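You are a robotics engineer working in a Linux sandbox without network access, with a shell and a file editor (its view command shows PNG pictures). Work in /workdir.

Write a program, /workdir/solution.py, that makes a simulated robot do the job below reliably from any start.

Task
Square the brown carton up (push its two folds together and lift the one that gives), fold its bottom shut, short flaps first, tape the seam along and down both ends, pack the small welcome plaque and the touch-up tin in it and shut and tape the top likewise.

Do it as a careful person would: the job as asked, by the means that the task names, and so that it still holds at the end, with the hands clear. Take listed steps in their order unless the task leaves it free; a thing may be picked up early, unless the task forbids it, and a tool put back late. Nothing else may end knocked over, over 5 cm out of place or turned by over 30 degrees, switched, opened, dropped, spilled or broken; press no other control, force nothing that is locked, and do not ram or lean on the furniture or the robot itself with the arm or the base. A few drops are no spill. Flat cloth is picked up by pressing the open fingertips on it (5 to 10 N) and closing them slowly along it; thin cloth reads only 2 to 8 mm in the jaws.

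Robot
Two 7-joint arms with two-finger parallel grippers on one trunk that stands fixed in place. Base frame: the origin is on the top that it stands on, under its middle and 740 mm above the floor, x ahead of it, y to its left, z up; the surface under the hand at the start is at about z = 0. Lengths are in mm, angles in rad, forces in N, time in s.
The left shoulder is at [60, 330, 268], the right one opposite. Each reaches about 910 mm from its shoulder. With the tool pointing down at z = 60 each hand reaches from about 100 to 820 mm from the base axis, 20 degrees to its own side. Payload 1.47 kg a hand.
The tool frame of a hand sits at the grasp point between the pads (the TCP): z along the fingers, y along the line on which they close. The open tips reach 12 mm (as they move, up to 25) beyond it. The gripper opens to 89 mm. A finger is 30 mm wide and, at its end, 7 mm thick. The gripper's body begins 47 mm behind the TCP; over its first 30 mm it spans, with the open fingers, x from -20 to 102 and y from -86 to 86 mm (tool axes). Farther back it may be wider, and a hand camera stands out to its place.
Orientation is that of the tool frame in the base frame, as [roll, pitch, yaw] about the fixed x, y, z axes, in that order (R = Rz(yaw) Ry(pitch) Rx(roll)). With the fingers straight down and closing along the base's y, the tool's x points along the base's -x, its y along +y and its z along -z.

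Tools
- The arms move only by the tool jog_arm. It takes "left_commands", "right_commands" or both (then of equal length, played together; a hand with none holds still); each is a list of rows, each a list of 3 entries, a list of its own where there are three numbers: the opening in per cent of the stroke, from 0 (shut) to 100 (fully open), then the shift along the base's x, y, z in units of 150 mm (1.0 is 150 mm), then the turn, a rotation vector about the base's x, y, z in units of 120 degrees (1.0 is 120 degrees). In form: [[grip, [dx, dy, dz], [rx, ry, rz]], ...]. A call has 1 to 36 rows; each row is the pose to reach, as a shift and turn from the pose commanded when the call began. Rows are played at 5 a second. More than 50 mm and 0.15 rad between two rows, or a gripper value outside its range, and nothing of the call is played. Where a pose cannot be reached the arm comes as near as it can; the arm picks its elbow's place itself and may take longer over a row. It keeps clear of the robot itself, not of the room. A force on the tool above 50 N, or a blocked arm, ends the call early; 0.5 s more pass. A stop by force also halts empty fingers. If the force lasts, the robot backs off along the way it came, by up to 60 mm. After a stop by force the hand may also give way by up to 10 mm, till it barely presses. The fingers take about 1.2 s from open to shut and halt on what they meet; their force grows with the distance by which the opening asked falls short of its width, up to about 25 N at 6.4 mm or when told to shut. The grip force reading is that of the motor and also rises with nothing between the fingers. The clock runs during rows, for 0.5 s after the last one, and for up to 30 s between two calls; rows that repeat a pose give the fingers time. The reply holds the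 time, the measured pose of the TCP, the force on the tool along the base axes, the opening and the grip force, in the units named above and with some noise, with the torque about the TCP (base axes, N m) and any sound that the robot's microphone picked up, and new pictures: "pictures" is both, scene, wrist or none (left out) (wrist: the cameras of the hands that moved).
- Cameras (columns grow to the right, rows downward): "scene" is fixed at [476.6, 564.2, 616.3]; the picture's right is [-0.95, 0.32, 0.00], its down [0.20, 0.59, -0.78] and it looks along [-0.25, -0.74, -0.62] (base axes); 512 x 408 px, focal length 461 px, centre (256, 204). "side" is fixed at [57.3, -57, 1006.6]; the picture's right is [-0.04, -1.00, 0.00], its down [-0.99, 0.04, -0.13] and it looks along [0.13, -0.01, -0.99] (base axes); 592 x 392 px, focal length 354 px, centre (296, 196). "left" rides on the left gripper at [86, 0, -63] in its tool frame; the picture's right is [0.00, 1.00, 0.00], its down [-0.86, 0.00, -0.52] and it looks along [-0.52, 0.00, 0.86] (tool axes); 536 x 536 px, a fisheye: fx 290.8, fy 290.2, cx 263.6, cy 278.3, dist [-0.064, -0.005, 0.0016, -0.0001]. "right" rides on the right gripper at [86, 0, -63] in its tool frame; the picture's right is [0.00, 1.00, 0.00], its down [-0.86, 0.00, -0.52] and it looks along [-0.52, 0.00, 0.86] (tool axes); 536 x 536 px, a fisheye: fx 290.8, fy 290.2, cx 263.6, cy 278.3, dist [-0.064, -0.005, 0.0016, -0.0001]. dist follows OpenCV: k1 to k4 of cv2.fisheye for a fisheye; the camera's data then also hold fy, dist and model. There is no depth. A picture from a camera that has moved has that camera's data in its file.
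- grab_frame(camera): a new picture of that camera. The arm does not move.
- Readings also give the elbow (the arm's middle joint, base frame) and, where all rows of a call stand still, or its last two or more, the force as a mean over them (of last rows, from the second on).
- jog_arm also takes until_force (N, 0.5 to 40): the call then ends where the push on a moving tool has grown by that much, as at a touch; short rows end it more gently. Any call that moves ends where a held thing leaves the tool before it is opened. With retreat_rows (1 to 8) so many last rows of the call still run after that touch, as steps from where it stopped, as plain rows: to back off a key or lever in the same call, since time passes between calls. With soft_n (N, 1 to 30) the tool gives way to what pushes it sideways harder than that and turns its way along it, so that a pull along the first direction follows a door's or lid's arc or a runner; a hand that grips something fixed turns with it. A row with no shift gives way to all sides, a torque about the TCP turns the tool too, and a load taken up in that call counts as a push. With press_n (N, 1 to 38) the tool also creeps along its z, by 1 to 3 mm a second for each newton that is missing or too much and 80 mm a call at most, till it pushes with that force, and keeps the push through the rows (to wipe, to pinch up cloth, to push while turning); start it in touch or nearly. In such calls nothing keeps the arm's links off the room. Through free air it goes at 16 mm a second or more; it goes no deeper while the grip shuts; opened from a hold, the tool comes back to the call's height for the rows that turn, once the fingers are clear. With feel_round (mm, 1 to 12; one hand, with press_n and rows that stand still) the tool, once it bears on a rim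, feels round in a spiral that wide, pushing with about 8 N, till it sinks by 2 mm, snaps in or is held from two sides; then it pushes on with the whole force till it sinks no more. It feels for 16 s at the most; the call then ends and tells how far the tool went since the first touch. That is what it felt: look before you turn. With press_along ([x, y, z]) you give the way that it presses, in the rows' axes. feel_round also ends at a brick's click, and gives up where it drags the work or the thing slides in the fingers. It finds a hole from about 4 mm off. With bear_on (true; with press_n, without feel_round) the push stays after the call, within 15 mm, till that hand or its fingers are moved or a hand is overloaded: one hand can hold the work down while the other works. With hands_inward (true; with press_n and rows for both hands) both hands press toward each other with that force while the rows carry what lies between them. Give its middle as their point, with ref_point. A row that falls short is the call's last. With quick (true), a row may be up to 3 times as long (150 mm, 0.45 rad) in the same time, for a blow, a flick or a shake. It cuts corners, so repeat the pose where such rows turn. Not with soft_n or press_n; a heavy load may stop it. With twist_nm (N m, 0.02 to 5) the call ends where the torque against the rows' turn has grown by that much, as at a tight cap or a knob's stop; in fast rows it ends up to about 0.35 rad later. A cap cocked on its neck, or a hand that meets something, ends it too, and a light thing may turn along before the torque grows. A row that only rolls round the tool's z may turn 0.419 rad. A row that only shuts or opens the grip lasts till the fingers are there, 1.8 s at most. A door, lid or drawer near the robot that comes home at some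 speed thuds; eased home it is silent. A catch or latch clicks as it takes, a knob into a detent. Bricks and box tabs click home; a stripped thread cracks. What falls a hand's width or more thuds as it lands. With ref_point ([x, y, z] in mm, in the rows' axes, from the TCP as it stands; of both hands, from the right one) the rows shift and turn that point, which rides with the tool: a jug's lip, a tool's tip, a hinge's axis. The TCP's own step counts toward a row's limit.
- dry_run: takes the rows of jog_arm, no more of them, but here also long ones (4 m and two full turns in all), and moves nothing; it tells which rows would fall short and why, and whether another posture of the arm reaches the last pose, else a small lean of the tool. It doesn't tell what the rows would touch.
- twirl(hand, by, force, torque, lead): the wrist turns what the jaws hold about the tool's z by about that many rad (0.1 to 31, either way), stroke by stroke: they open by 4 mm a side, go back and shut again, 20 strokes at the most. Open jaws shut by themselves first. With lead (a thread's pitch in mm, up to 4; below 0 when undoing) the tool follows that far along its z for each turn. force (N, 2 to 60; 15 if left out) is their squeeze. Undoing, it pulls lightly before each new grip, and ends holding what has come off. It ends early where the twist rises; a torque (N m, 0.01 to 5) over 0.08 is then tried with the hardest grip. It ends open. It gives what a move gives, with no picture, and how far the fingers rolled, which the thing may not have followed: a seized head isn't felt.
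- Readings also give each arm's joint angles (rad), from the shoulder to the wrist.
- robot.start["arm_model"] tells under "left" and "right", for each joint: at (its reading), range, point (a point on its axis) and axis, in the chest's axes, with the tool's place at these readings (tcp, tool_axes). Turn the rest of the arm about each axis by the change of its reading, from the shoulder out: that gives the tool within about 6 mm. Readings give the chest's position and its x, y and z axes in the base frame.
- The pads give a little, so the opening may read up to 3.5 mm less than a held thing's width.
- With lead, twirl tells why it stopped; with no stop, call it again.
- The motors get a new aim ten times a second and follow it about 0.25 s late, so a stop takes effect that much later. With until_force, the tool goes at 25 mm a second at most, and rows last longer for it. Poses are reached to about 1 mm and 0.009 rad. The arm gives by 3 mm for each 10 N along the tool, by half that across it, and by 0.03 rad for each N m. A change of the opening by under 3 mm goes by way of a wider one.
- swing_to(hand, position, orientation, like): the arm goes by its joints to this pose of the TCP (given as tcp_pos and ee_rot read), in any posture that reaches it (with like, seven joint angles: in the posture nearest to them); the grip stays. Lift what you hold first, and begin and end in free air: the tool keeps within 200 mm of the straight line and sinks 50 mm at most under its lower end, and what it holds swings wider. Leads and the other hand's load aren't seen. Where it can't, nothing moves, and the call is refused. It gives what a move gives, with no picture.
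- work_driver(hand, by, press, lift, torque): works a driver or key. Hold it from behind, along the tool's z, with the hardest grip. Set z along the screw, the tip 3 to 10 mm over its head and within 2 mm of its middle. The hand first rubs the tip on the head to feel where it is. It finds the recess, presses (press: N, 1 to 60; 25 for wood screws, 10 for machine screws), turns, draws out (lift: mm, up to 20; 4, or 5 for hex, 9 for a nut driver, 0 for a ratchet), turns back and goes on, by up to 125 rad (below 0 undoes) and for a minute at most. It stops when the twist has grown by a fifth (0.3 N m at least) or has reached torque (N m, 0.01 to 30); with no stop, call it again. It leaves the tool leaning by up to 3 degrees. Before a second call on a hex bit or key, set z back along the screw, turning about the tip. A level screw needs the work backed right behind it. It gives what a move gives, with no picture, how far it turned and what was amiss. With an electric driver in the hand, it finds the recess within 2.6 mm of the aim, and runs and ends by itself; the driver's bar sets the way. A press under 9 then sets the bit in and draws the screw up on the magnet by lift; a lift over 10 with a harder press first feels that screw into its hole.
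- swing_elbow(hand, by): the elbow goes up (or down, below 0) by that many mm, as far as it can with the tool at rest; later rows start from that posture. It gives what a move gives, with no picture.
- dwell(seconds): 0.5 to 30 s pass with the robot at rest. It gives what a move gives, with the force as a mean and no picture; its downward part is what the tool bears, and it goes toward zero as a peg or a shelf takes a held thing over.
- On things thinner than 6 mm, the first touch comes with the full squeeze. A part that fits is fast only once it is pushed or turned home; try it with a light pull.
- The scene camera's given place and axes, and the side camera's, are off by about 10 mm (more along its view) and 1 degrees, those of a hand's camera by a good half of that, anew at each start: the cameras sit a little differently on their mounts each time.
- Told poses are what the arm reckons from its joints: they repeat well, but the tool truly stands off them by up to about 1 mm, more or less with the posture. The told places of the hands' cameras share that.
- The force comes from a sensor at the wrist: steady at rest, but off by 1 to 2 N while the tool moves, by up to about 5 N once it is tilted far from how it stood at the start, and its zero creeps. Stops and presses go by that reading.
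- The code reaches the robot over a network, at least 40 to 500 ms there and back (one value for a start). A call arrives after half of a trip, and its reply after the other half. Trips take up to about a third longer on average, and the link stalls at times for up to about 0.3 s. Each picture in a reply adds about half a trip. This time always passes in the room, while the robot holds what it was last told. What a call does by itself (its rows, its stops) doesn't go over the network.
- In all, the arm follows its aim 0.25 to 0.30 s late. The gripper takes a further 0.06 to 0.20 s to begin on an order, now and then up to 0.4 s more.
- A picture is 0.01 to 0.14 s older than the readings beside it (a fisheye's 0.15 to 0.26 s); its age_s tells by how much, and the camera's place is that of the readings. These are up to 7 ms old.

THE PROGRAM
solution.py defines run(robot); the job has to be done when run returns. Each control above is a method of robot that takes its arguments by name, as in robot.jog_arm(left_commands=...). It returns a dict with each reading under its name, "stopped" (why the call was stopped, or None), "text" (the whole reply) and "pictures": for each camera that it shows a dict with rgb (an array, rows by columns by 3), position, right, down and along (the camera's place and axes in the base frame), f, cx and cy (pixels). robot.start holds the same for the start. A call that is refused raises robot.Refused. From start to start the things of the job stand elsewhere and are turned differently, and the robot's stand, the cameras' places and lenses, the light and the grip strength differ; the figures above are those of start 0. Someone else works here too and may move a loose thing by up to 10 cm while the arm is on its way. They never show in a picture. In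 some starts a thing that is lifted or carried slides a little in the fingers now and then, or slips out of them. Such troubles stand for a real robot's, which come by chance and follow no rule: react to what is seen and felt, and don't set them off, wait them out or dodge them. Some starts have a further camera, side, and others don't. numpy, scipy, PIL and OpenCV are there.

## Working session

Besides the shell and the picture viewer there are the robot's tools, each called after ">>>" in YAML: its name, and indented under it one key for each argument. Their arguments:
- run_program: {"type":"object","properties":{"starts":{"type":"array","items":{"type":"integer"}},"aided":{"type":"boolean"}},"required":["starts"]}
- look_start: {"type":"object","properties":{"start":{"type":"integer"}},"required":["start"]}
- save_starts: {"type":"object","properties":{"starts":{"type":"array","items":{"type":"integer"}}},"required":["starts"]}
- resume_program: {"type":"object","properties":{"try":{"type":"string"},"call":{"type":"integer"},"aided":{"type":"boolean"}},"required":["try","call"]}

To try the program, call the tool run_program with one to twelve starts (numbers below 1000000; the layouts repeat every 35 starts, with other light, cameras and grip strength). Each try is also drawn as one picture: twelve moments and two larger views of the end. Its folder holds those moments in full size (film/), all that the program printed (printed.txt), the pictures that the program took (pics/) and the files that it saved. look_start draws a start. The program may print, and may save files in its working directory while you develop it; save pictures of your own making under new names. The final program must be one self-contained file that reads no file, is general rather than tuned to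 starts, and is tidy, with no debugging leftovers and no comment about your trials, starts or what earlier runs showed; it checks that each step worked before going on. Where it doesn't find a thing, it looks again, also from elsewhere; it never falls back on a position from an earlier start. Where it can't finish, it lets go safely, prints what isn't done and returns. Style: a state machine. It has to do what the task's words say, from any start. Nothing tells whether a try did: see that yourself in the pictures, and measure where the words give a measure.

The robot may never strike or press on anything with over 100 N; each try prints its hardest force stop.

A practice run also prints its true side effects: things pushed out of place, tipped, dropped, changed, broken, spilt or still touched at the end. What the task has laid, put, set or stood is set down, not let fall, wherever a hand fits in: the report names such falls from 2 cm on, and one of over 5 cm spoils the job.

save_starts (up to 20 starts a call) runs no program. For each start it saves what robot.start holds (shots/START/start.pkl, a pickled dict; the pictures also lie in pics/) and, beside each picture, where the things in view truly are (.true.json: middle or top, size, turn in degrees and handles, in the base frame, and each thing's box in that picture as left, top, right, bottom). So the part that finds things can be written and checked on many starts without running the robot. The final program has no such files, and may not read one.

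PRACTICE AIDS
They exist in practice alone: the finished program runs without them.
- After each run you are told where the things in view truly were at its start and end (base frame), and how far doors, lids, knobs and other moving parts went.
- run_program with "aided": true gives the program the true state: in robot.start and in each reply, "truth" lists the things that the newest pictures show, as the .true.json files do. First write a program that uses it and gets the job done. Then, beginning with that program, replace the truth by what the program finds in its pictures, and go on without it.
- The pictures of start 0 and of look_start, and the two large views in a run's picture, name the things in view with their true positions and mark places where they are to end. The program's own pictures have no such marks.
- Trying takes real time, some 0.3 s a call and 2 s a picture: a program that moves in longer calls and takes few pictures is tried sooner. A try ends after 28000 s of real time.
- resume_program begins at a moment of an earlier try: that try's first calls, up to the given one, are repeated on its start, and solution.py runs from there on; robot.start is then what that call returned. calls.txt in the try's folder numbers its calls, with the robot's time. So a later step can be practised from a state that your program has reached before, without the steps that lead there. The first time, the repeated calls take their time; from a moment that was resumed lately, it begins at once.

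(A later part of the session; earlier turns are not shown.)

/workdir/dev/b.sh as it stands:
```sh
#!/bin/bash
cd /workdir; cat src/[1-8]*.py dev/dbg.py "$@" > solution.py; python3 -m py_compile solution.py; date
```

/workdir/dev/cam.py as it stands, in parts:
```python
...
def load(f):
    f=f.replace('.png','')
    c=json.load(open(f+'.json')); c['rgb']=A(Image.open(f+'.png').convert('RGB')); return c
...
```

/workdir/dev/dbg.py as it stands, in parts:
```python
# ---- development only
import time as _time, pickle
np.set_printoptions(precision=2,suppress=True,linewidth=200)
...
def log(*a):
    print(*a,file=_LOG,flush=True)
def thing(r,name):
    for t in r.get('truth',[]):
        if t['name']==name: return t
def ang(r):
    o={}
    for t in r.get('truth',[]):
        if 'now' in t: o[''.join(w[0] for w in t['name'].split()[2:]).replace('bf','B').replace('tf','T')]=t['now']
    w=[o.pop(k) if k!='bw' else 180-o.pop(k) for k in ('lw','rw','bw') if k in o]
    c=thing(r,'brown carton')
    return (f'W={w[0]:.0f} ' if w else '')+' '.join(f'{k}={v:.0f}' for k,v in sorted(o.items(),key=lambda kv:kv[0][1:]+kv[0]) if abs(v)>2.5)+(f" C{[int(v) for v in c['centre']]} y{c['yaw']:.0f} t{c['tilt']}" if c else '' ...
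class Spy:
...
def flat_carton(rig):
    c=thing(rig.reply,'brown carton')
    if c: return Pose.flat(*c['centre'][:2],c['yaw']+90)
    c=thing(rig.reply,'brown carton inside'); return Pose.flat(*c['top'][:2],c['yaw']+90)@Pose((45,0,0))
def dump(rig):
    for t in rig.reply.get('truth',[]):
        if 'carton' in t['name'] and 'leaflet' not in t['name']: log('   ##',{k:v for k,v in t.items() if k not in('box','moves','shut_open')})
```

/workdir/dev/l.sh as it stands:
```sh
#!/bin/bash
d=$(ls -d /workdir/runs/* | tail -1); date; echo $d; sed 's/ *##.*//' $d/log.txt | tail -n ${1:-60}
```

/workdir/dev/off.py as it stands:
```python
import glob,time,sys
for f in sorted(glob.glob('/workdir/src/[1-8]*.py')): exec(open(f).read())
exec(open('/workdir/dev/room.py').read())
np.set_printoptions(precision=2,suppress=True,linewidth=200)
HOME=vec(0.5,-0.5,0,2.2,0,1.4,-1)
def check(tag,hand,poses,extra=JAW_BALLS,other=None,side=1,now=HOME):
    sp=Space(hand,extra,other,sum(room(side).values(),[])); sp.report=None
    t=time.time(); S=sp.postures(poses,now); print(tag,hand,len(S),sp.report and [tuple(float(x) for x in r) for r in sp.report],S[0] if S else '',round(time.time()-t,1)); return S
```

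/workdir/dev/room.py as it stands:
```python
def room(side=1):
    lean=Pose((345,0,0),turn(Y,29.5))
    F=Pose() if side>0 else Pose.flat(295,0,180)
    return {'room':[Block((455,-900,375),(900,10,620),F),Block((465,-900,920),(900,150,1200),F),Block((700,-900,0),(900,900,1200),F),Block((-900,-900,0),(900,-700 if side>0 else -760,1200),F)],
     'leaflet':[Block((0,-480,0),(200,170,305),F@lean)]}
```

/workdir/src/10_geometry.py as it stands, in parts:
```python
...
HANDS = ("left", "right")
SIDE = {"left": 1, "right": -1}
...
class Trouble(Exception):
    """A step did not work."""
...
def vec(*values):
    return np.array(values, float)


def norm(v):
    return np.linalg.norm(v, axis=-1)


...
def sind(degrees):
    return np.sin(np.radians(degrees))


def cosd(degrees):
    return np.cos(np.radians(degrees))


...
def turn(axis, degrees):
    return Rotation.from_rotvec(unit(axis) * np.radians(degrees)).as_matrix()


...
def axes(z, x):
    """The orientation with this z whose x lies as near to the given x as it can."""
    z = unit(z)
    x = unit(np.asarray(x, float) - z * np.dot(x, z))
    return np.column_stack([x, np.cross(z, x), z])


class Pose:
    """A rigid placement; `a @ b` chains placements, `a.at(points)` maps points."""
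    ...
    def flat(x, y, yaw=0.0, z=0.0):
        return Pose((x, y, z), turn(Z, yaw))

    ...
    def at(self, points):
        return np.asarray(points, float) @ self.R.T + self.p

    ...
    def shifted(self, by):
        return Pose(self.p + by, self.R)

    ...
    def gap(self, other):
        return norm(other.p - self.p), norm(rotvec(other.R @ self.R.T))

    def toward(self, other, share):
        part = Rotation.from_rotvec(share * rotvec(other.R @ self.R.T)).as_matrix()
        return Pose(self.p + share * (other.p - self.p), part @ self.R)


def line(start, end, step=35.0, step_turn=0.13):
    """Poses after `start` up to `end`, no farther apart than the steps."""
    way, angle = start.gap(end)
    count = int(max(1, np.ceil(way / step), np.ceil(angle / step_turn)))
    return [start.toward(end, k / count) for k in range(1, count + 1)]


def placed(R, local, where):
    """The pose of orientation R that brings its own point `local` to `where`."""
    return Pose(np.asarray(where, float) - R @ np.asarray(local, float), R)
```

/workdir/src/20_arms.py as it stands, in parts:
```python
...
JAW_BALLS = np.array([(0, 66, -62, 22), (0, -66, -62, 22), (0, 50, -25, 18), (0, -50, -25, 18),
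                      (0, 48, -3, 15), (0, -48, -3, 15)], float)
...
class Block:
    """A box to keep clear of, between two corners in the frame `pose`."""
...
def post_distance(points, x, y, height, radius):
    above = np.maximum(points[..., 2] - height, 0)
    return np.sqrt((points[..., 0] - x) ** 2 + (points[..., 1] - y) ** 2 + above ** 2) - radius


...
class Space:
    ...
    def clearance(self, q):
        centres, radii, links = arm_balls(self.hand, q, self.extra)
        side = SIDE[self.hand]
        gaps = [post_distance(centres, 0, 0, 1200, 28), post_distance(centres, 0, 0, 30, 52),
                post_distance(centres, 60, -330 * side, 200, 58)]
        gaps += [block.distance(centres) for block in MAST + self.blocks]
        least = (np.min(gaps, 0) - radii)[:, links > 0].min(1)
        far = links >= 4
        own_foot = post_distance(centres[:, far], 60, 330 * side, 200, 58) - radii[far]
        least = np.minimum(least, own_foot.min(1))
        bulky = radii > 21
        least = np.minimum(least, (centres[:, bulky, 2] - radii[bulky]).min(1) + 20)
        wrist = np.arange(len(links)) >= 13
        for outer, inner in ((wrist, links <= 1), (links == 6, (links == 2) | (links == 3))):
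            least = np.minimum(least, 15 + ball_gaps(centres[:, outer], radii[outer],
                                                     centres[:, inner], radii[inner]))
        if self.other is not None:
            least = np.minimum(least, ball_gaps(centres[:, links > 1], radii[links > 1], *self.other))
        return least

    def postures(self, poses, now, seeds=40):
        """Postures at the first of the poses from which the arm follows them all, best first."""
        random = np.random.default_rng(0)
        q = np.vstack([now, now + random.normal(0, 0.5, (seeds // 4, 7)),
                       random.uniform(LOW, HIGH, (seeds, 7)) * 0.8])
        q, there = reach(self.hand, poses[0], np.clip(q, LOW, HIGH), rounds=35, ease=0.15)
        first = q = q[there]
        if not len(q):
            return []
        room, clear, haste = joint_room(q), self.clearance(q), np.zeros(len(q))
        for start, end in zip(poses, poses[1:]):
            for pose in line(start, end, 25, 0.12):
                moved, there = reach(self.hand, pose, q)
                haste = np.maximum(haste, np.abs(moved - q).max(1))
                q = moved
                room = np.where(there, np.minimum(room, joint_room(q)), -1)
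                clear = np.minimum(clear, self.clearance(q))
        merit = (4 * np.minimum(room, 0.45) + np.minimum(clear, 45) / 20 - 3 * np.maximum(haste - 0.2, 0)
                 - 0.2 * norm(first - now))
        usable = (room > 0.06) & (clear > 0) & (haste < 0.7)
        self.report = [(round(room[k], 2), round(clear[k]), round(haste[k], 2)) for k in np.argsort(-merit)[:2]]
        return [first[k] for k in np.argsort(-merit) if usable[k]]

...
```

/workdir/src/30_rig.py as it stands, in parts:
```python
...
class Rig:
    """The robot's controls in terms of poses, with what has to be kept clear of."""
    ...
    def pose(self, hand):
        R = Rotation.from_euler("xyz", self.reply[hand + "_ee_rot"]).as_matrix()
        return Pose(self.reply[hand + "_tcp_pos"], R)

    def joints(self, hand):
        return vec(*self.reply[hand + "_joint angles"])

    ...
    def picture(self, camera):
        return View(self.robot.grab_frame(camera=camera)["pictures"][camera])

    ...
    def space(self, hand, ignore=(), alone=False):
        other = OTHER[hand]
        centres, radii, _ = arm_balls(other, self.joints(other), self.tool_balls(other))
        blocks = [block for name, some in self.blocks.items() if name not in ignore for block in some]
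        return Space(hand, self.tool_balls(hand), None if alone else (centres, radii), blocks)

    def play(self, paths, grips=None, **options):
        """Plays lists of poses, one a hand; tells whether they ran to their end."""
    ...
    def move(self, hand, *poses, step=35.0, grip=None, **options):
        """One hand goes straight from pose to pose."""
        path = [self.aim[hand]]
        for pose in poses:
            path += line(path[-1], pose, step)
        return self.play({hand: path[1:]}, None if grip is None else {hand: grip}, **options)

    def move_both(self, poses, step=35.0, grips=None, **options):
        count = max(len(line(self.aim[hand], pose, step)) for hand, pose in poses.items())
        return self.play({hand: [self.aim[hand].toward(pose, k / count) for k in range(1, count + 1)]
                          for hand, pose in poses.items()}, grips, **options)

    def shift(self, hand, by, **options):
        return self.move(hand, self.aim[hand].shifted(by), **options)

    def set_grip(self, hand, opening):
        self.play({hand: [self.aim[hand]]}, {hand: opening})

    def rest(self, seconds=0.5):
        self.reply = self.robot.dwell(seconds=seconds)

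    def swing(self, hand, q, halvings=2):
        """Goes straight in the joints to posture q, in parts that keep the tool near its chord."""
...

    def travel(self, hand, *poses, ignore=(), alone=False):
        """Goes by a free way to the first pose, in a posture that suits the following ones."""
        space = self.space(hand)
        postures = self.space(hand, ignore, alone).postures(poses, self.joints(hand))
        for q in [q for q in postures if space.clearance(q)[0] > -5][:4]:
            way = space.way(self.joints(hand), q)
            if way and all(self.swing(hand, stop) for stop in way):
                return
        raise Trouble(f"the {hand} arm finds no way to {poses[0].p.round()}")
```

View /tmp/a.png

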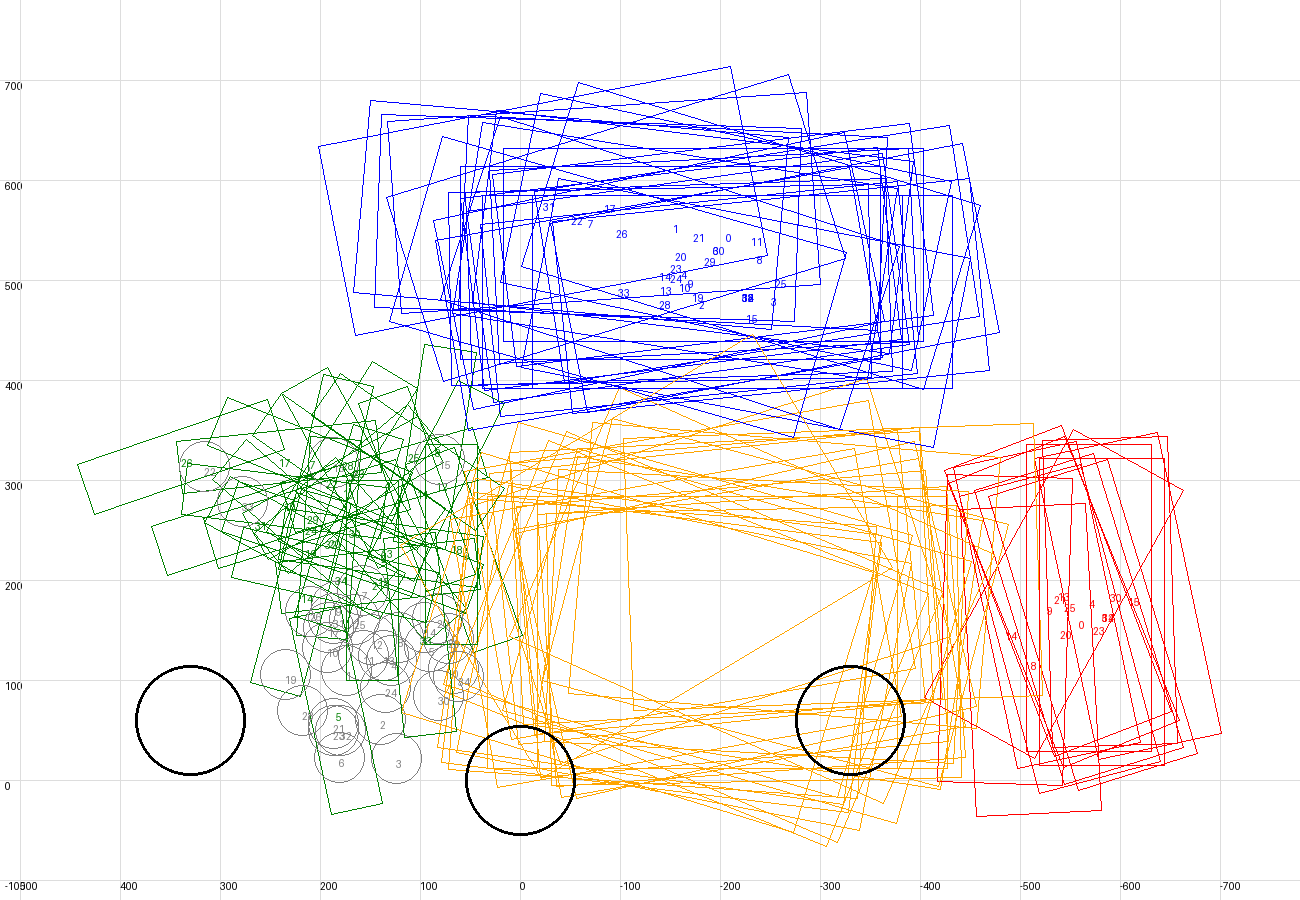

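```bash
cd /workdir && cat > /tmp/o.py <<'EOF'
exec(open('/workdir/dev/off.py').read())
def hold(hand,p,ph,al):
    s=SIDE[hand]
    return placed(turn(Y,ph)@axes([0,-s*cosd(al),-sind(al)],Z),(0,0,23),vec(*p)+Y*s*(124+15*abs(sind(al))))
E=JAW_BALLS*vec(1,.65,1,1)
for hand in HANDS:
  for a in (12,18):
    for tag,K in dict(
      tipA=[((220,20,95),45,a),((235,10,175),45,a),((235,0,180),90,a),((245,0,175),135,a),((250,0,136),135,a)],
      tipB=[((220,20,95),225,-a),((235,10,175),225,-a),((235,0,180),270,-a),((245,0,175),315,-a),((250,0,136),315,-a)],
      flipA=[((245,0,120),235,-a),((245,0,200),235,-a),((255,0,220),190,-a/2),((255,0,220),145,0),((255,0,220),100,a/2),((245,0,200),55,a),((245,0,69),55,a)],
      flipB=[((245,0,120),235,-a),((245,0,200),235,-a),((255,0,220),280,-a/2),((255,0,220),325,0),((255,0,220),370,a/2),((245,0,200),55,a),((245,0,69),55,a)]).items():
        check(f'{tag} a{a}',hand,[hold(hand,*k) for k in K],extra=E)
EOF
python3 /tmp/o.py
```

```text
tipA a12 left 17 [(0.21, 38.0, 0.11), (0.21, 38.0, 0.11)] [-0.33  0.19 -0.02  2.89  1.06  1.46 -2.29] 0.1
tipB a12 left 12 [(0.26, 47.0, 0.22), (0.21, 47.0, 0.11)] [ 0.96  0.62 -1.19  2.85  1.27  1.97  0.66] 0.1
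flipA a12 left 11 [(0.16, 39.0, 0.24), (0.16, 41.0, 0.37)] [ 1.1   0.54 -1.27  2.81  1.31  1.98  0.98] 0.1
flipB a12 left 0 [(0.33, -13.0, 0.13), (0.33, -13.0, 0.13)]  0.1
tipA a18 left 17 [(0.25, 26.0, 0.1), (0.25, 26.0, 0.1)] [-0.14  0.11 -0.15  2.87  1.04  1.44 -2.2 ] 0.1
tipB a18 left 15 [(0.31, 52.0, 0.15), (0.25, 52.0, 0.1)] [ 1.16  0.7  -1.34  2.82  1.27  2.03  0.72] 0.1
flipA a18 left 9 [(0.16, 39.0, 0.23), (0.16, 41.0, 0.38)] [ 1.23  0.63 -1.37  2.76  1.29  2.04  1.01] 0.2
flipB a18 left 3 [(0.33, 11.0, 0.14), (0.32, 9.0, 0.14)] [-1.    0.98  0.67  2.47 -2.5  -0.9  -1.83] 0.1
tipA a12 right 16 [(0.19, 24.0, 0.11), (0.19, 24.0, 0.11)] [-0.22  0.17  0.06  2.92  1.25  1.43 -2.29] 0.1
tipB a12 right 12 [(0.23, 38.0, 0.18), (0.18, 32.0, 0.12)] [ 1.23  0.68 -1.24  2.89  1.48  2.06  0.74] 0.1
flipA a12 right 11 [(0.16, 39.0, 0.24), (0.16, 41.0, 0.37)] [ 1.1   0.54 -1.27  2.81  1.31  1.98  0.98] 0.2
flipB a12 right 0 [(0.33, -36.0, 0.13), (0.16, -24.0, 0.13)]  0.1
tipA a18 right 16 [(0.23, 17.0, 0.1), (0.23, 17.0, 0.1)] [-0.09  0.09 -0.02  2.9   1.21  1.4  -2.19] 0.1
tipB a18 right 11 [(0.26, 24.0, 0.2), (0.23, 24.0, 0.1)] [ 1.33  0.55 -1.35  2.88  1.4   1.9   0.84] 0.1
flipA a18 right 9 [(0.16, 39.0, 0.23), (0.16, 41.0, 0.38)] [ 1.23  0.63 -1.37  2.76  1.29  2.04  1.01] 0.1
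flipB a18 right 0 [(0.32, -54.0, 0.14), (0.32, -55.0, 0.14)]  0.1
```

```bash
cd /workdir && cat >> dev/dbg.py <<'EOF'
def true_K(r):
    """carton frame (x bottom->top, y to left wall, z front->back) at the middle of the tube, and wall angle"""
    th=90
    for n,f in (('left wall',lambda a:a),('right wall',lambda a:a),('back wall',lambda a:180-a)):
        t=thing(r,'brown carton '+n)
        if t: th=f(t['now'])
    e=vec(0,-cosd(th),sind(th)); n=vec(0,sind(th),cosd(th))
    W={'front':(-85*e-2*Z,-Y,50.5),'back':(85*e+2*Z,Y,50.5),'left':(120*Y+2*n,-e,46.5),'right':(-120*Y-2*n,e,46.5)}
    P=[];D=[]
    for k,(c,ax,h) in W.items():
        t=thing(r,'brown carton'+('' if k=='front' else f' {k} wall'))
        if t:
            P.append((c,t['centre']))
            if 'axis' in t: D.append((-X,t['axis']))
        for end,s in (('top',1),('bottom',-1)):
            t=thing(r,f'brown carton {k} {end} flap')
            if t: P.append((c+s*h*X,t['pivot'])); D.append((s*ax,t['axis']))
    a,b=np.array([p[0] for p in P]),np.array([p[1] for p in P])
    A=np.vstack([a-a.mean(0)]+[60*np.array(d[0]) for d in D]); Bv=np.vstack([b-b.mean(0)]+[60*np.array(d[1]) for d in D])
    R=Rotation.align_vectors(Bv,A)[0].as_matrix()
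    return Pose(b.mean(0)-R@a.mean(0),R),th
def true_box(r):
    K,th=true_K(r); y=K.R[:,1]*np.sign(K.R[1,1])
    return Pose.flat(K.p[0],K.p[1],np.degrees(np.arctan2(-y[0],y[1])),K.p[2])
def true_thing(rig,name):
    for cam in (None,'side','scene','left','right'):
        if cam: rig.robot.grab_frame(camera=cam); rig.rest()
        t=thing(rig.reply,name)
        if t: return Pose.flat(*(t['handles'][0] if 'handles' in t else t['centre'])[:2],t['yaw'],t['centre'][2])
EOF
python3 - <<'EOF'
s=open('/workdir/dev/dbg.py').read()
a=s.index('+(f" C{[int'); b=s.index('\n',a)
s=s[:a]+'+ks'+s[b:]
s=s.replace("    c=thing(r,'brown carton')\n    return (f'W","""    try:
        K,_=true_K(r); e=Rotation.from_matrix(K.R).as_euler('YXZ'.lower(),degrees=True); ks=f" K{[round(v) for v in K.p]} p{e[0]:.0f} r{e[1]:.0f} y{e[2]:.0f}"
    except Exception: ks=''
    return (f'W""")
s=s.replace("import time as _time, pickle","import time as _time, pickle, warnings; warnings.simplefilter('ignore')")
open('/workdir/dev/dbg.py','w').write(s)
EOF
cat > dev/steps.py <<'EOF'
L,Rr=HANDS
def tip_reach(width): return np.sqrt(55**2-(width/2-8.6)**2)-30.1
TIP=np.array([(x,y,24.2) for x in(-15,15) for y in(-6,6)])
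def first(rig,hand,options,**kw):
    """travel to the best of several pose lists"""
    best=[]
    for o in options:
        S=rig.space(hand,kw.get('ignore',()),kw.get('alone',False)).postures(o,rig.joints(hand))
        if S: best.append((norm(S[0]-rig.joints(hand))+0.3*len(best),o))
        if len(best)>=3: break
    o=min(best,key=lambda b:b[0])[1]; rig.travel(hand,*o,**kw); return o
def park(rig):
    for name,goal,z,yaws in (('small welcome plaque',Pose.flat(560,255,0),26,(0,180)),('touch-up tin',Pose.flat(410,275),32,range(0,360,45))):
        T=true_thing(rig,name); rig.set_grip(L,100) if rig.grip[L]<99 else None
        opts=[[Pose((*T.p[:2],h),turn(Z,T.yaw+y)@axes(-Z,X)) for h in (110,z)] for y in yaws]
        o=first(rig,L,opts,ignore=['low']); rig.move(L,o[1]); rig.set_grip(L,0); rig.grip[L]=45; rig.move(L,o[0])
        opts=[[Pose((*goal.p[:2],h),turn(Z,y)@axes(-Z,X)) for h in (110,z)] for y in yaws]
        o=first(rig,L,opts,ignore=['low','leaflet']); rig.move(L,o[1],step=20); rig.set_grip(L,100); rig.move(L,o[0])
def drag(rig):
    DL=turn(Y,10)@axes([0,-sind(15),-cosd(15)],Y); DR=turn(Y,15)@axes([0,sind(15),-cosd(15)],-Y)
    def hands(C,z): return {L:C@placed(DL,(15,0,24.2),(35,100,z[0])),Rr:C@placed(DR,(15,0,24.2),(40,-100,z[1]))}
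    G=Pose.flat(218,20,0); rig.move_both(rig.aim,grips={L:0,Rr:0})
    for k in range(3):
        C=flat_carton(rig); w,a=C.gap(G)
        if w<10 and a<.05: break
        for h in HANDS: rig.travel(h,*[hands(c,z)[h] for c,z in((C,(80,80)),(C,(0,0)),(G,(0,0)))],ignore=['low'],alone=True)
        rig.move_both(hands(C,(20,24))); rig.move_both(hands(C,(2,7)),step=5)
        n=int(max(w,a*200)/8)+1
        rig.play({h:[hands(C.toward(G,k/n),(2,7))[h] for k in range(1,n+1)] for h in HANDS})
        rig.move_both(hands(G,(80,80)))
def square(rig):
    C=flat_carton(rig); rig.move_both(rig.aim,grips={L:0,Rr:100})
    R=turn(X,20)@turn(Y,12)@axes(-Z,X)
    def left(t,z,y=120):
        P=placed(turn(Y,10)@axes([0,-sind(t),-cosd(t)],Y),(-15,0,24.2),(0,y,0))
        return C@P.shifted(Z*(z-P.at(TIP)[:,2].min()))
    EDGE=(13,44.4,12)
    def right(y,z): return C@placed(R,EDGE,(0,y,z))
    rig.travel(L,left(4,80,132),left(4,1),left(37,1),left(37,60,260),ignore=['low'],alone=True)
    rig.travel(Rr,right(-305,80),right(-305,5),right(-240,125),right(-90,180),right(20,100),ignore=['low'],alone=True)
    rig.move_both({L:left(4,8,132),Rr:right(-305,12)})
    rig.move_both({L:left(4,-2.5,132),Rr:right(-305,0)},step=3)
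    zl=rig.pose(L).at(TIP)[:,2].min(); zr=rig.pose(Rr).at(EDGE)[2]-2.4; log('z',zl,zr)
    rig.move_both({L:left(4,zl+.7,132),Rr:right(-305,zr+10.5)})
    y0=-289; rig.move_both({L:left(4,zl+.7),Rr:right(y0,zr+10.5)},step=4)
    def fold(t,lift=3):
        d=vec(0,-240-170*cosd(t),170*sind(t)); d*=1-np.interp(t,(2,2.5,12,20,30,45,90),(0,15,14,8,4,1,-3))/norm(d)
        d=turn(X,-min(lift,(t-2)/5))@d
        return right(y0+410+d[1],d[2]+zr+4.5)
    def over(t): return right(-122-170*cosd(t),170*sind(t)+np.interp(t,(100,140),(5,8)))
    for T in ((2.1,2.2,2.3,2.4,2.5,3,3.5,4,5,6),range(8,21,2),range(23,105,3)):
        rig.play({Rr:[fold(t,np.interp(t,(70,104),(2,-.5))) for t in T],L:[left(4+max(0,t-40)*.52,zl+.7) for t in T]})
    rig.move_both({Rr:over(107).shifted(-2*Z),L:left(37,1,124)},step=3)
    rig.move(L,left(37,3,135),left(37,60,290))
    rig.move(Rr,*[over(t) for t in np.linspace(107,137,11)],step=12)
    rig.move(Rr,*[over(t).shifted(Z*np.interp(t,(90,125),(3,0))) for t in np.linspace(137,80,14)],over(80).shifted((0,-30,60)))
def hold(hand,B,ph,al,gap=0,off=(0,0,0)):
    s=SIDE[hand]
    return B@placed(turn(Y,ph)@axes([0,-s*cosd(al),-sind(al)],Z),(0,0,23.2),vec(*off)+Y*s*(124+gap+15*abs(sind(al))))
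def carry(rig,keys,step=20):
    paths={h:[] for h in HANDS}
    for a,b in zip(keys,keys[1:]):
        n=max(len(line(hold(h,*a),hold(h,*b),step,.1)) for h in HANDS)
        for k in range(1,n+1):
            s=k/n
            for h in HANDS: paths[h].append(hold(h,a[0].toward(b[0],s),*[np.array(u)*(1-s)+np.array(v)*s for u,v in zip(a[1:],b[1:])]))
    return rig.play(paths)
def stand(rig):
    rig.picture('scene'); rig.move_both(rig.aim,grips={L:50,Rr:50}); B=true_box(rig.reply)
    rig.blocks['box']=[Block((-137,-124,-89),(137,124,89),B)]
    K=[(B,225,-15,25),(B,225,-15,-3),(Pose.flat(232,10,0,175),225,-15,-3),(Pose.flat(235,0,0,180),270,-15,-3),(Pose.flat(245,0,0,170),315,-15,-3),(Pose.flat(245,0,0,137),315,-15,-3),(Pose.flat(245,0,0,137),315,-15,25)]
    for h in HANDS: rig.travel(h,*[hold(h,*k) for k in K],ignore=['box','low'],alone=True)
    carry(rig,K[:2],5); carry(rig,K[1:3]); carry(rig,K[2:5]); rig.picture('scene'); carry(rig,K[4:6],8); carry(rig,K[5:],5)
    rig.picture('scene')
def begin(robot):
    rig=Rig(Spy(robot)); rig.blocks=room(); rig.blocks['low']=[Block((-100,-900,-10),(900,900,50))]; return rig
EOF
cat > dev/e3.py <<'EOF'
def run(robot):
    rig=begin(robot); rig.blocks['leaflet']=[Block((0,-480,0),(200,90,305),Pose((360,0,0),turn(Y,29.5)))]
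    park(rig); drag(rig); square(rig); del rig.blocks['low']; stand(rig); dump(rig)
EOF
dev/b.sh dev/room.py dev/steps.py dev/e3.py
```

```text
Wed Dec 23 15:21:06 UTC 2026
```

>>> run_program:
  starts: [5]
  aided: true

```text
start 5: the program crashed; ended at 20 s after 23 calls; force stops 0; side effects: none; picture: runs/021_start5/film.png
truly, at the start (base frame, mm): brown carton middle [148.0, -137.0, 2.0], turned -90.0 degrees; small welcome plaque middle [69.0, 184.0, 10.0], turned -168.0 degrees; brown carton inside top [103.0, -137.0, 89.0], turned -90.0 degrees; touch-up tin middle [134.0, 91.0, 23.0], turned 104.0 degrees; carton leaflet middle [488.0, -222.0, 133.0], turned -90.0 degrees; brown carton back top flap middle [242.0, -307.0, 12.0], turned to 0.0 degrees (shut 90.0, open 0.0); brown carton left top flap middle [238.0, -102.0, 9.0], turned to 0.0 degrees (shut 90.0, open 0.0); brown carton front top flap middle [242.0, -137.0, 2.0], turned to 0.0 degrees (shut 90.0, open 0.0); red tape gun middle [168.0, -582.0, 29.0], turned 0.0 degrees; brown carton back wall middle [148.0, -307.0, 12.0], turned to 178.0 degrees (shut 90.0, open 0.0); brown carton left wall middle [148.0, -102.0, 9.0], turned to 2.0 degrees (shut 90.0, open 0.0)
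truly, at the end (base frame, mm): brown carton middle [148.0, -137.0, 2.0], turned -90.0 degrees; small welcome plaque middle [69.0, 184.0, 10.0], turned -168.0 degrees; brown carton inside top [103.0, -137.0, 89.0], turned -90.0 degrees; touch-up tin middle [134.0, 91.0, 23.0], turned 104.0 degrees; brown carton left bottom flap middle [58.0, -102.0, 9.0], turned to 0.0 degrees (shut 90.0, open 0.0); brown carton left wall middle [148.0, -102.0, 9.0], turned to 2.0 degrees (shut 90.0, open 0.0); carton leaflet middle [488.0, -222.0, 133.0], turned -90.0 degrees; brown carton front bottom flap middle [54.0, -137.0, 2.0], turned to 0.0 degrees (shut 90.0, open 0.0); brown carton left top flap middle [238.0, -102.0, 9.0], turned to 0.0 degrees (shut 90.0, open 0.0); brown carton front top flap middle [242.0, -137.0, 2.0], turned to 0.0 degrees (shut 90.0, open 0.0); brown carton back top flap middle [242.0, -307.0, 12.0], turned to 0.0 degrees (shut 90.0, open 0.0); red tape gun middle [168.0, -582.0, 29.0], turned 0.0 degrees; brown carton back wall middle [148.0, -307.0, 12.0], turned to 178.0 degrees (shut 90.0, open 0.0)
truly, parts that move: brown carton back top flap turns from 90 (shut) to 0 (open) degrees: 0 at the start, 0 to 0 on the way, 0 at the end; brown carton left top flap turns from 90 (shut) to 0 (open) degrees: 0 at the start, 0 to 0 on the way, 0 at the end; brown carton front top flap turns from 90 (shut) to 0 (open) degrees: 0 at the start, 0 to 0 on the way, 0 at the end; brown carton back wall turns from 90 (shut) to 0 (open) degrees: 178 at the start, 178 to 178 on the way, 178 at the end; brown carton left wall turns from 90 (shut) to 0 (open) degrees: 2 at the start, 2 to 2 on the way, 2 at the end; brown carton left bottom flap turns from 90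 (shut) to 0 (open) degrees: 0 at the start, 0 to 0 on the way, 0 at the end; brown carton front bottom flap turns from 90 (shut) to 0 (open) degrees: 0 at the start, 0 to 0 on the way, 0 at the end; brown carton back bottom flap turns from 90 (shut) to 0 (open) degrees: 0 at the start, 0 to 0 on the way, 0 at the end
Traceback (most recent call last):
  File "solution.py", line 591, in run
    park(rig); drag(rig); square(rig); del rig.blocks['low']; stand(rig); dump(rig)
    ~~~~^^^^^
  File "solution.py", line 528, in park
    o=first(rig,L,opts,ignore=['low']); rig.move(L,o[1]); rig.set_grip(L,0); rig.grip[L]=45; rig.move(L,o[0])
  File "solution.py", line 523, in first
    o=min(best,key=lambda b:b[0])[1]; rig.travel(hand,*o,**kw); return o
                                      ~~~~~~~~~~^^^^^^^^^^^^^^
  File "solution.py", line 420, in travel
    raise Trouble(f"the {hand} arm finds no way to {poses[0].p.round()}")
<run_path>.Trouble: the left arm finds no way to [ 69. 184. 110.]
```

```bash
cd /workdir && dev/l.sh 100| grep . | grep -v swing
```

```text
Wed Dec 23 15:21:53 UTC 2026
/workdir/runs/021_start5
```

```bash
cd /workdir && cut -c1-330 runs/021_start5/log.txt | head -14; python3 -c "
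import pickle; s=pickle.load(open('shots/5/start.pkl','rb')); print(s['left_joint angles'])"
```

```text
1 swing 1.9 L[331,-174,260] F[-0.1,-0.2,0.0] w89 W=2  K[148,-222,7] p0 r0 y-0  ## [1.031, 0.065, -0.073, 2.042, 0.707, 0.716, -1.869] [0.03, -0.01, 0.0]
2 swing 3.9 L[304,-90,166] F[-0.2,-0.3,-0.1] w89 W=2  K[148,-222,7] p0 r0 y-0  ## [1.641, -0.08, -0.494, 2.498, 1.51, 0.084, -1.384] [0.03, -0.02, 0.02]
3 swing_to REFUSED it found no way there; nothing moved
4 swing 6.0 L[203,1,140] F[-0.1,0.0,0.1] w89 W=2  K[148,-222,7] p0 r0 y-0  ## [1.997, -0.314, -0.524, 2.674, 2.105, -0.358, -1.054] [0.01, 0.0, 0.01]
5 swing_to REFUSED it found no way there; nothing moved
6 swing 7.7 L[136,82,116] F[-0.4,-0.4,0.0] w89 W=2  K[148,-222,7] p0 r0 y-0  ## [2.185, -0.435, -0.555, 2.759, 2.412, -0.579, -0.911] [0.06, -0.05, 0.02]
7 swing_to REFUSED it found no way there; nothing moved
8 swing_to REFUSED it found no way there; nothing moved
9 swing 9.6 L[101,131,110] F[-0.4,-0.4,0.3] w89 W=2  K[148,-222,7] p-0 r0 y0  ## [2.288, -0.494, -0.576, 2.8, 2.569, -0.695, -0.84] [0.07, -0.06, 0.01]
10 swing_to REFUSED it found no way there; nothing moved
11 swing 11.1 L[84,157,109] F[0.1,-0.3,0.3] w89 W=2  K[148,-222,7] p-0 r0 y0  ## [2.335, -0.522, -0.583, 2.82, 2.646, -0.752, -0.806] [0.05, 0.02, 0.0]
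12 swing_to REFUSED it found no way there; nothing moved
13 swing_to REFUSED it found no way there; nothing moved
14 swing 12.9 L[76,170,110] F[-0.1,0.1,0.7] w89 W=2  K[148,-222,7] p-0 r0 y0  ## [2.436, -0.569, -0.632, 2.838, 2.635, -0.803, -0.714] [-0.01, -0.01, 0.0]
[0.45, 0.211, 0.312, 1.587, -0.066, 1.354, -2.37]
```

```bash
cd /workdir && python3 - <<'EOF'
s=open('src/20_arms.py').read()
s=s.replace("own_foot = post_distance(centres[:, far], 60, 330 * side, 200, 58) - radii[far]",
"own_foot = post_distance(centres[:, far], 60, 330 * side, 200, 58) - np.maximum(radii[far], 35)")
s=s.replace("""        self.report = [(round(room[k], 2), round(clear[k]), round(haste[k], 2)) for k in np.argsort(-merit)[:2]]
        return [first[k] for k in np.argsort(-merit) if usable[k]]""","""        self.report = [(round(room[k], 2), round(clear[k]), round(haste[k], 2)) for k in np.argsort(-merit)[:2]]
        return [(merit[k], first[k]) for k in np.argsort(-merit) if usable[k]]""")
s=s.replace('''"""Postures at the first of the poses from which the arm follows them all, best first."""''','''"""(merit, posture) at the first pose from which the arm follows them all, best first."""''')
open('src/20_arms.py','w').write(s)
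s=open('src/30_rig.py').read()
a=s.index('    def travel(')
s=s[:a]+'''    def travel(self, hand, *courses, ignore=(), alone=False):
        """Goes by a free way to the first pose of one of the courses, in a posture that suits
        its later poses. Earlier courses are preferred. Gives the number of the one taken."""
        along, space, now = self.space(hand, ignore, alone), self.space(hand), self.joints(hand)
        choices = []
        for number, course in enumerate(courses):
            found = [(merit - 0.04 * number, number, q) for merit, q in along.postures(course, now)]
            choices += [choice for choice in found if space.clearance(choice[2])[0] > -5][:3]
            if choices and max(choice[0] for choice in choices) > 3.7 - 0.06 * number:
                break
        for _, number, q in sorted(choices, key=lambda choice: -choice[0])[:6]:
            way = space.way(self.joints(hand), q)
            if way and all(self.swing(hand, stop) for stop in way):
                return number
        raise Trouble(f"the {hand} arm finds no way to {courses[0][0].p.round()}")

'''
open('src/30_rig.py','w').write(s)
s=open('dev/off.py').read().replace("S[0] if S","S[0][1] if S"); open('dev/off.py','w').write(s)
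s=open('dev/steps.py').read()
a=s.index('def first('); b=s.index('def drag(')
s=s[:a]+'''def park(rig):
    for name,goal,z,yaws,offs in (('small welcome plaque',Pose.flat(560,255,0),26,(0,180),(0,35,-35,60,-60)),('touch-up tin',Pose.flat(410,275),32,range(0,360,45),(0,))):
        T=true_thing(rig,name); T.p[2]=0; rig.set_grip(L,82)
        G=[placed(turn(Z,y)@turn(Y,l)@axes(-Z,X),(0,0,22),(o,0,z-22+15*abs(sind(l)))) for o in offs for l in (0,20,-20) for y in yaws]
        g=G[rig.travel(L,*[[(T@g).shifted(80*Z),T@g] for g in G],ignore=['low'])]
        rig.move(L,T@g); rig.set_grip(L,0); rig.grip[L]=45; rig.shift(L,80*Z)
        O=[goal@Pose.flat(0,0,y)@g for y in yaws]
        o=O[rig.travel(L,*[[o.shifted(80*Z),o] for o in O],ignore=['low'])]
        rig.move(L,o,step=20); rig.set_grip(L,82); rig.shift(L,80*Z)
'''+s[b:]
s=s.replace("rig.travel(h,*[hands","rig.travel(h,[hands").replace("rig.travel(h,*[hold","rig.travel(h,[hold")
s=s.replace("rig.travel(L,left(4,80,132),left(4,1),left(37,1),left(37,60,260),","rig.travel(L,[left(4,80,132),left(4,1),left(37,1),left(37,60,260)],")
s=s.replace("rig.travel(Rr,right(-305,80),right(-305,5),right(-240,125),right(-90,180),right(20,100),","rig.travel(Rr,[right(-305,80),right(-305,5),right(-240,125),right(-90,180),right(20,100)],")
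open('dev/steps.py','w').write(s)
EOF
dev/b.sh dev/room.py dev/steps.py dev/e3.py
```

```text
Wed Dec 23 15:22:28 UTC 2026
```

>>> run_program:
  starts: [5]
  aided: true

```text
start 5: the program ran to its end; ended at 177 s after 80 calls; force stops 0; side effects: none; picture: runs/022_start5/film.png
truly, at the start (base frame, mm): brown carton middle [148.0, -137.0, 2.0], turned -90.0 degrees; small welcome plaque middle [69.0, 184.0, 10.0], turned -168.0 degrees; brown carton inside top [103.0, -137.0, 89.0], turned -90.0 degrees; touch-up tin middle [134.0, 91.0, 23.0], turned 104.0 degrees; carton leaflet middle [488.0, -222.0, 133.0], turned -90.0 degrees; brown carton back top flap middle [242.0, -307.0, 12.0], turned to 0.0 degrees (shut 90.0, open 0.0); brown carton left top flap middle [238.0, -102.0, 9.0], turned to 0.0 degrees (shut 90.0, open 0.0); brown carton front top flap middle [242.0, -137.0, 2.0], turned to 0.0 degrees (shut 90.0, open 0.0); red tape gun middle [168.0, -582.0, 29.0], turned 0.0 degrees; brown carton back wall middle [148.0, -307.0, 12.0], turned to 178.0 degrees (shut 90.0, open 0.0); brown carton left wall middle [148.0, -102.0, 9.0], turned to 2.0 degrees (shut 90.0, open 0.0)
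truly, at the end (base frame, mm): brown carton middle [159.0, 1.0, 137.0], turned -90.0 degrees; small welcome plaque middle [558.0, 256.0, 10.0], turned 180.0 degrees; brown carton inside top [246.0, 1.0, 181.0], turned -90.0 degrees; touch-up tin middle [410.0, 275.0, 23.0], turned 45.0 degrees; brown carton left wall middle [246.0, 122.0, 137.0], turned to 89.5 degrees (shut 90.0, open 0.0); brown carton right wall middle [246.0, -122.0, 137.0], turned to 89.5 degrees (shut 90.0, open 0.0); brown carton left top flap middle [246.0, 122.0, 47.0], turned to 0.0 degrees (shut 90.0, open 0.0); brown carton right top flap middle [245.0, -122.0, 47.0], turned to 0.0 degrees (shut 90.0, open 0.0); brown carton right bottom flap middle [245.0, -122.0, 226.0], turned to -0.0 degrees (shut 90.0, open 0.0); brown carton left bottom flap middle [246.0, 122.0, 226.0], turned to 0.0 degrees (shut 90.0, open 0.0); brown carton back wall middle [333.0, -1.0, 137.0], turned to 90.5 degrees (shut 90.0, open 0.0); brown carton back top flap middle [333.0, -1.0, 43.0], turned to 0.0 degrees (shut 90.0, open 0.0); brown carton front top flap middle [159.0, 1.0, 43.0], turned to 0.2 degrees (shut 90.0, open 0.0); brown carton back bottom flap middle [333.0, -1.0, 230.0], turned to 0.0 degrees (shut 90.0, open 0.0); brown carton front bottom flap middle [159.0, 1.0, 230.0], turned to 0.2 degrees (shut 90.0, open 0.0); carton leaflet middle [488.0, -222.0, 133.0], turned -90.0 degrees
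truly, parts that move: brown carton back top flap turns from 90 (shut) to 0 (open) degrees: 0 at the start, 0 to 0 on the way, 0 at the end; brown carton left top flap turns from 90 (shut) to 0 (open) degrees: 0 at the start, 0 to 0 on the way, 0 at the end; brown carton front top flap turns from 90 (shut) to 0 (open) degrees: 0 at the start, 0 to 0.2 on the way, 0.2 at the end; brown carton back wall turns from 90 (shut) to 0 (open) degrees: 178 at the start, 45 to 178 on the way, 90.5 at the end; brown carton left wall turns from 90 (shut) to 0 (open) degrees: 2 at the start, 2 to 135 on the way, 89.5 at the end; brown carton left bottom flap turns from 90 (shut) to 0 (open) degrees: 0 at the start, 0 to 0 on the way, 0 at the end; brown carton front bottom flap turns from 90 (shut) to 0 (open) degrees: 0 at the start, 0 to 0.2 on the way, 0.2 at the end; brown carton back bottom flap turns from 90 (shut) to 0 (open) degrees: 0 at the start, 0 to 0 on the way, 0 at the end
```

```bash
cd /workdir && dev/l.sh 100| grep . | grep -v 'swing '
```

```text
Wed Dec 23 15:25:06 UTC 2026
/workdir/runs/022_start5
1 jog_a 1.4 L[462,-26,300] F[0.1,0.0,-0.0] w73 W=2  K[148,-222,7] p-0 r0 y0
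10 jog_a 21.9 L[4,170,30] F[0.1,0.1,0.6] w73 W=2  K[148,-222,7] p-0 r0 y0
11 jog_a 24.1 L[3,170,31] F[-0.2,0.0,0.9] w52 W=2  K[148,-222,7] p-0 r0 y0
12 jog_a 26.4 L[3,170,110] F[-0.3,-0.1,-0.5] w52 W=2  K[148,-222,7] p-0 r0 y0
21 jog_a 45.8 L[491,256,30] F[-0.4,0.4,1.1] w52 W=2  K[148,-222,7] p0 r0 y-0
22 jog_a 48.0 L[493,255,30] F[-0.3,-0.0,0.7] w73 W=2  K[148,-222,7] p0 r0 y-0
23 jog_a 49.5 L[492,255,110] F[0.2,-0.1,0.7] w73 W=2  K[148,-222,7] p0 r-0 y0
24 jog_a 50.6 L[493,255,110] F[-0.0,-0.3,0.4] w73 W=2  K[148,-222,7] p0 r-0 y0
27 jog_a 56.2 L[141,87,36] F[-0.4,0.0,0.0] w73 W=2  K[148,-222,7] p0 r0 y-0
28 jog_a 58.5 L[141,87,36] F[-0.3,-0.2,0.4] w50 W=2  K[148,-222,7] p0 r0 y-0
29 jog_a 60.0 L[140,87,117] F[0.1,-0.1,-0.3] w50 W=2  K[148,-222,7] p0 r0 y-0
31 jog_a 64.5 L[411,268,36] F[-0.5,0.0,-0.7] w50 W=2  K[148,-222,7] p0 r0 y-0
32 jog_a 66.2 L[410,268,36] F[-0.4,-0.1,0.1] w72 W=2  K[148,-222,7] p0 r0 y-0
33 jog_a 67.7 L[410,267,116] F[-0.5,-0.3,0.6] w72 W=2  K[148,-222,7] p0 r0 y-0
34 jog_a 69.9 L[410,267,116] F[-0.5,-0.1,0.6] w0 R[396,-400,339] F[-0.3,0.4,-0.0] w0 W=2  K[148,-222,7] p0 r0 y-0
39 swing_to REFUSED it found no way there; nothing moved
45 jog_a 90.2 L[188,-45,46] F[-0.4,-0.3,0.1] w0 R[195,-228,51] F[0.1,0.4,0.4] w0 W=2  K[148,-222,7] p0 r0 y-0
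46 jog_a 91.9 L[188,-45,34] F[-1.5,2.0,13.7] w0 R[196,-229,39] F[-2.4,0.6,19.6] w0 W=2  K[148,-222,6] p0 r-0 y-0
47 jog_a 97.1 L[258,108,34] F[-3.3,-4.8,17.1] w0 R[264,-75,39] F[-3.3,-8.7,18.4] w0 W=2  K[216,-69,7] p0 r-0 y-0
48 jog_a 98.6 L[258,112,107] F[-0.4,-0.2,-0.2] w0 R[265,-72,107] F[0.3,0.1,-0.1] w0 W=2  K[216,-67,7] p0 r0 y-0
49 jog_a 100.9 L[258,112,107] F[-0.4,-0.1,-0.3] w0 R[265,-72,106] F[0.1,0.2,0.0] w88 W=2  K[216,-67,7] p0 r0 y-0
57 jog_a 124.8 L[221,167,34] F[-0.7,-0.3,0.2] w0 R[207,-250,41] F[0.3,0.2,0.5] w88 W=2  K[216,-67,7] p0 r0 y-0
58 jog_a 126.5 L[222,167,26] F[-1.1,-0.3,6.1] w0 R[207,-251,30] F[-1.6,-1.7,4.4] w89 W=2  K[216,-67,7] p0 r0 y-0
z -0.23606536248438914 -1.3281414122095483
59 jog_a 127.6 L[221,167,26] F[-0.1,-0.3,-0.2] w0 R[206,-251,38] F[-0.1,0.1,-0.2] w88 W=2  K[216,-67,7] p0 r0 y-0
60 jog_a 129.2 L[221,155,26] F[-0.5,0.0,-0.1] w0 R[207,-235,38] F[0.2,0.3,-0.1] w88 W=2  K[216,-67,7] p0 r0 y-0
61 jog_a 132.1 L[220,162,26] F[-0.3,14.7,3.2] w0 R[209,-224,54] F[0.3,-14.6,1.6] w89 W=8  K[217,-58,15] p0 r0 y-0
62 jog_a 134.4 L[221,158,26] F[-0.8,6.7,0.5] w0 R[208,-216,103] F[-0.3,-6.4,0.7] w89 W=25  K[217,-57,39] p-0 r-0 y-0
63 jog_a 140.9 L[218,164,30] F[-0.2,0.6,-1.8] w0 R[207,-27,198] F[-0.3,-0.3,2.9] w89 W=108  K[217,36,95] p0 r4 y-0
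64 jog_a 142.6 L[219,169,30] F[-0.1,2.2,-1.6] w0 R[207,-18,196] F[-1.4,-1.6,4.2] w89 W=109  K[217,39,88] p0 r2 y-0
65 jog_a 144.8 L[219,335,89] F[-0.4,-0.2,-0.4] w0 W=108  K[217,40,85] p-0 r0 y-0
66 jog_a 147.9 R[207,57,153] F[-0.3,-2.1,4.4] w90 W=135  K[218,81,64] p0 r-0 y-1
67 jog_a 152.0 R[206,-127,261] F[-0.4,0.3,0.1] w88 W=75  K[216,-1,86] p-0 r-0 y-1
68 grab_frame scene 
69 jog_a 154.4 L[219,335,89] F[-0.3,-0.4,-0.3] w44 R[206,-127,261] F[-0.3,0.1,-0.0] w45 W=75  K[216,-2,86] p-0 r-0 y-1
74 jog_a 166.2 L[224,149,90] F[0.8,9.2,-0.7] w45 R[218,-151,91] F[-1.2,-7.9,3.0] w45 W=87  K[216,0,89] p0 r0 y-1
75 jog_a 168.1 L[237,160,179] F[-0.3,8.1,-1.1] w45 R[236,-140,179] F[-0.2,-8.3,-0.5] w45 W=90  K[232,10,176] p0 r0 y-0
76 jog_a 172.2 L[250,150,165] F[-0.6,7.8,-1.4] w45 R[250,-150,165] F[0.0,-7.8,-0.3] w45 W=90  K[247,0,170] p90 r-0 y-0
77 grab_frame scene 
78 jog_a 174.6 L[250,150,132] F[-0.7,7.7,-1.4] w45 R[250,-150,132] F[0.0,-7.2,0.0] w45 W=90  K[247,0,137] p90 r-0 y-0
79 jog_a 176.7 L[250,175,133] F[-0.3,-0.6,-0.7] w44 R[249,-175,133] F[-0.3,0.5,0.4] w45 W=90  K[246,0,137] p90 r0 y-0
80 grab_frame scene 
```

```bash
cd /workdir && cat >> dev/steps.py <<'EOF'
def on_flap(B,R,hinge,out,phi,r=58,shift=(0,0,0)):
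    d=Z*cosd(phi)-out*sind(phi); m=out*cosd(phi)+Z*sind(phi)
    off=2-((TIP-(0,0,24.2))@R.T@m).min()
    return B@placed(R,(0,0,24.2),hinge+r*d+off*m+shift)
def lean(h,t): s=SIDE[h]; return axes([0,-s*sind(t),-cosd(t)],s*Y)
def shorts(rig,B,deep=130,wait=3):
    P=lambda h,phi:on_flap(B,lean(h,15),vec(0,122*SIDE[h],46.5),SIDE[h]*Y,phi)
    rig.blocks['box']=[Block((-89,-124,-140),(89,124,137),B)]
    rig.move_both(rig.aim,grips={L:0,Rr:0})
    for h in HANDS: rig.travel(h,[P(h,-25).shifted(50*Z),P(h,-25),P(h,60),P(h,deep)],ignore=['box'],alone=True)
    rig.move_both({h:P(h,-25) for h in HANDS})
    rig.play({h:[P(h,a) for a in np.arange(-15,deep+1,5)] for h in HANDS}); rig.rest(wait); rig.picture('scene')
    rig.play({h:[P(h,a) for a in np.arange(deep,49,-10)] for h in HANDS})
    rig.move_both({h:P(h,50).shifted(80*Z) for h in HANDS}); rig.rest(3)
def longs(rig,B,wait=20):
    far={L:1,Rr:-1}
    P=lambda h,phi:on_flap(B,lean(h,30),vec(87*far[h],0,50.5),far[h]*X,phi,62,Y*SIDE[h]*10)
    rig.move_both({h:P(h,-25).shifted(70*Z+Y*SIDE[h]*70) for h in HANDS})
    rig.move_both({h:P(h,-25).shifted(70*Z) for h in HANDS})
    rig.move_both({h:P(h,-25) for h in HANDS})
    for A in (range(-15,50,5),range(50,91,5)): rig.play({h:[P(h,a) for a in A] for h in HANDS})
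    for w in (1,5,20):
        rig.rest(w)
        if w==1: rig.picture('scene')
        rig.play({h:[P(h,a) for a in np.arange(90,19,-10)] for h in HANDS}); rig.rest(2)
        if w<20: rig.play({h:[P(h,a) for a in np.arange(20,91,10)] for h in HANDS})
    rig.rest(20); rig.picture('scene')
EOF
cat > dev/e3.py <<'EOF'
def run(robot):
    rig=begin(robot); del rig.blocks['low']; B=true_box(rig.reply)
    shorts(rig,B); longs(rig,true_box(rig.reply))
EOF
dev/b.sh dev/room.py dev/steps.py dev/e3.py
```

```text
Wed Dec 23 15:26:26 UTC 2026
```

>>> resume_program:
  try: "022_start5"
  call: 80
  aided: true

```text
refused: call: 1 to 79 in that try
```

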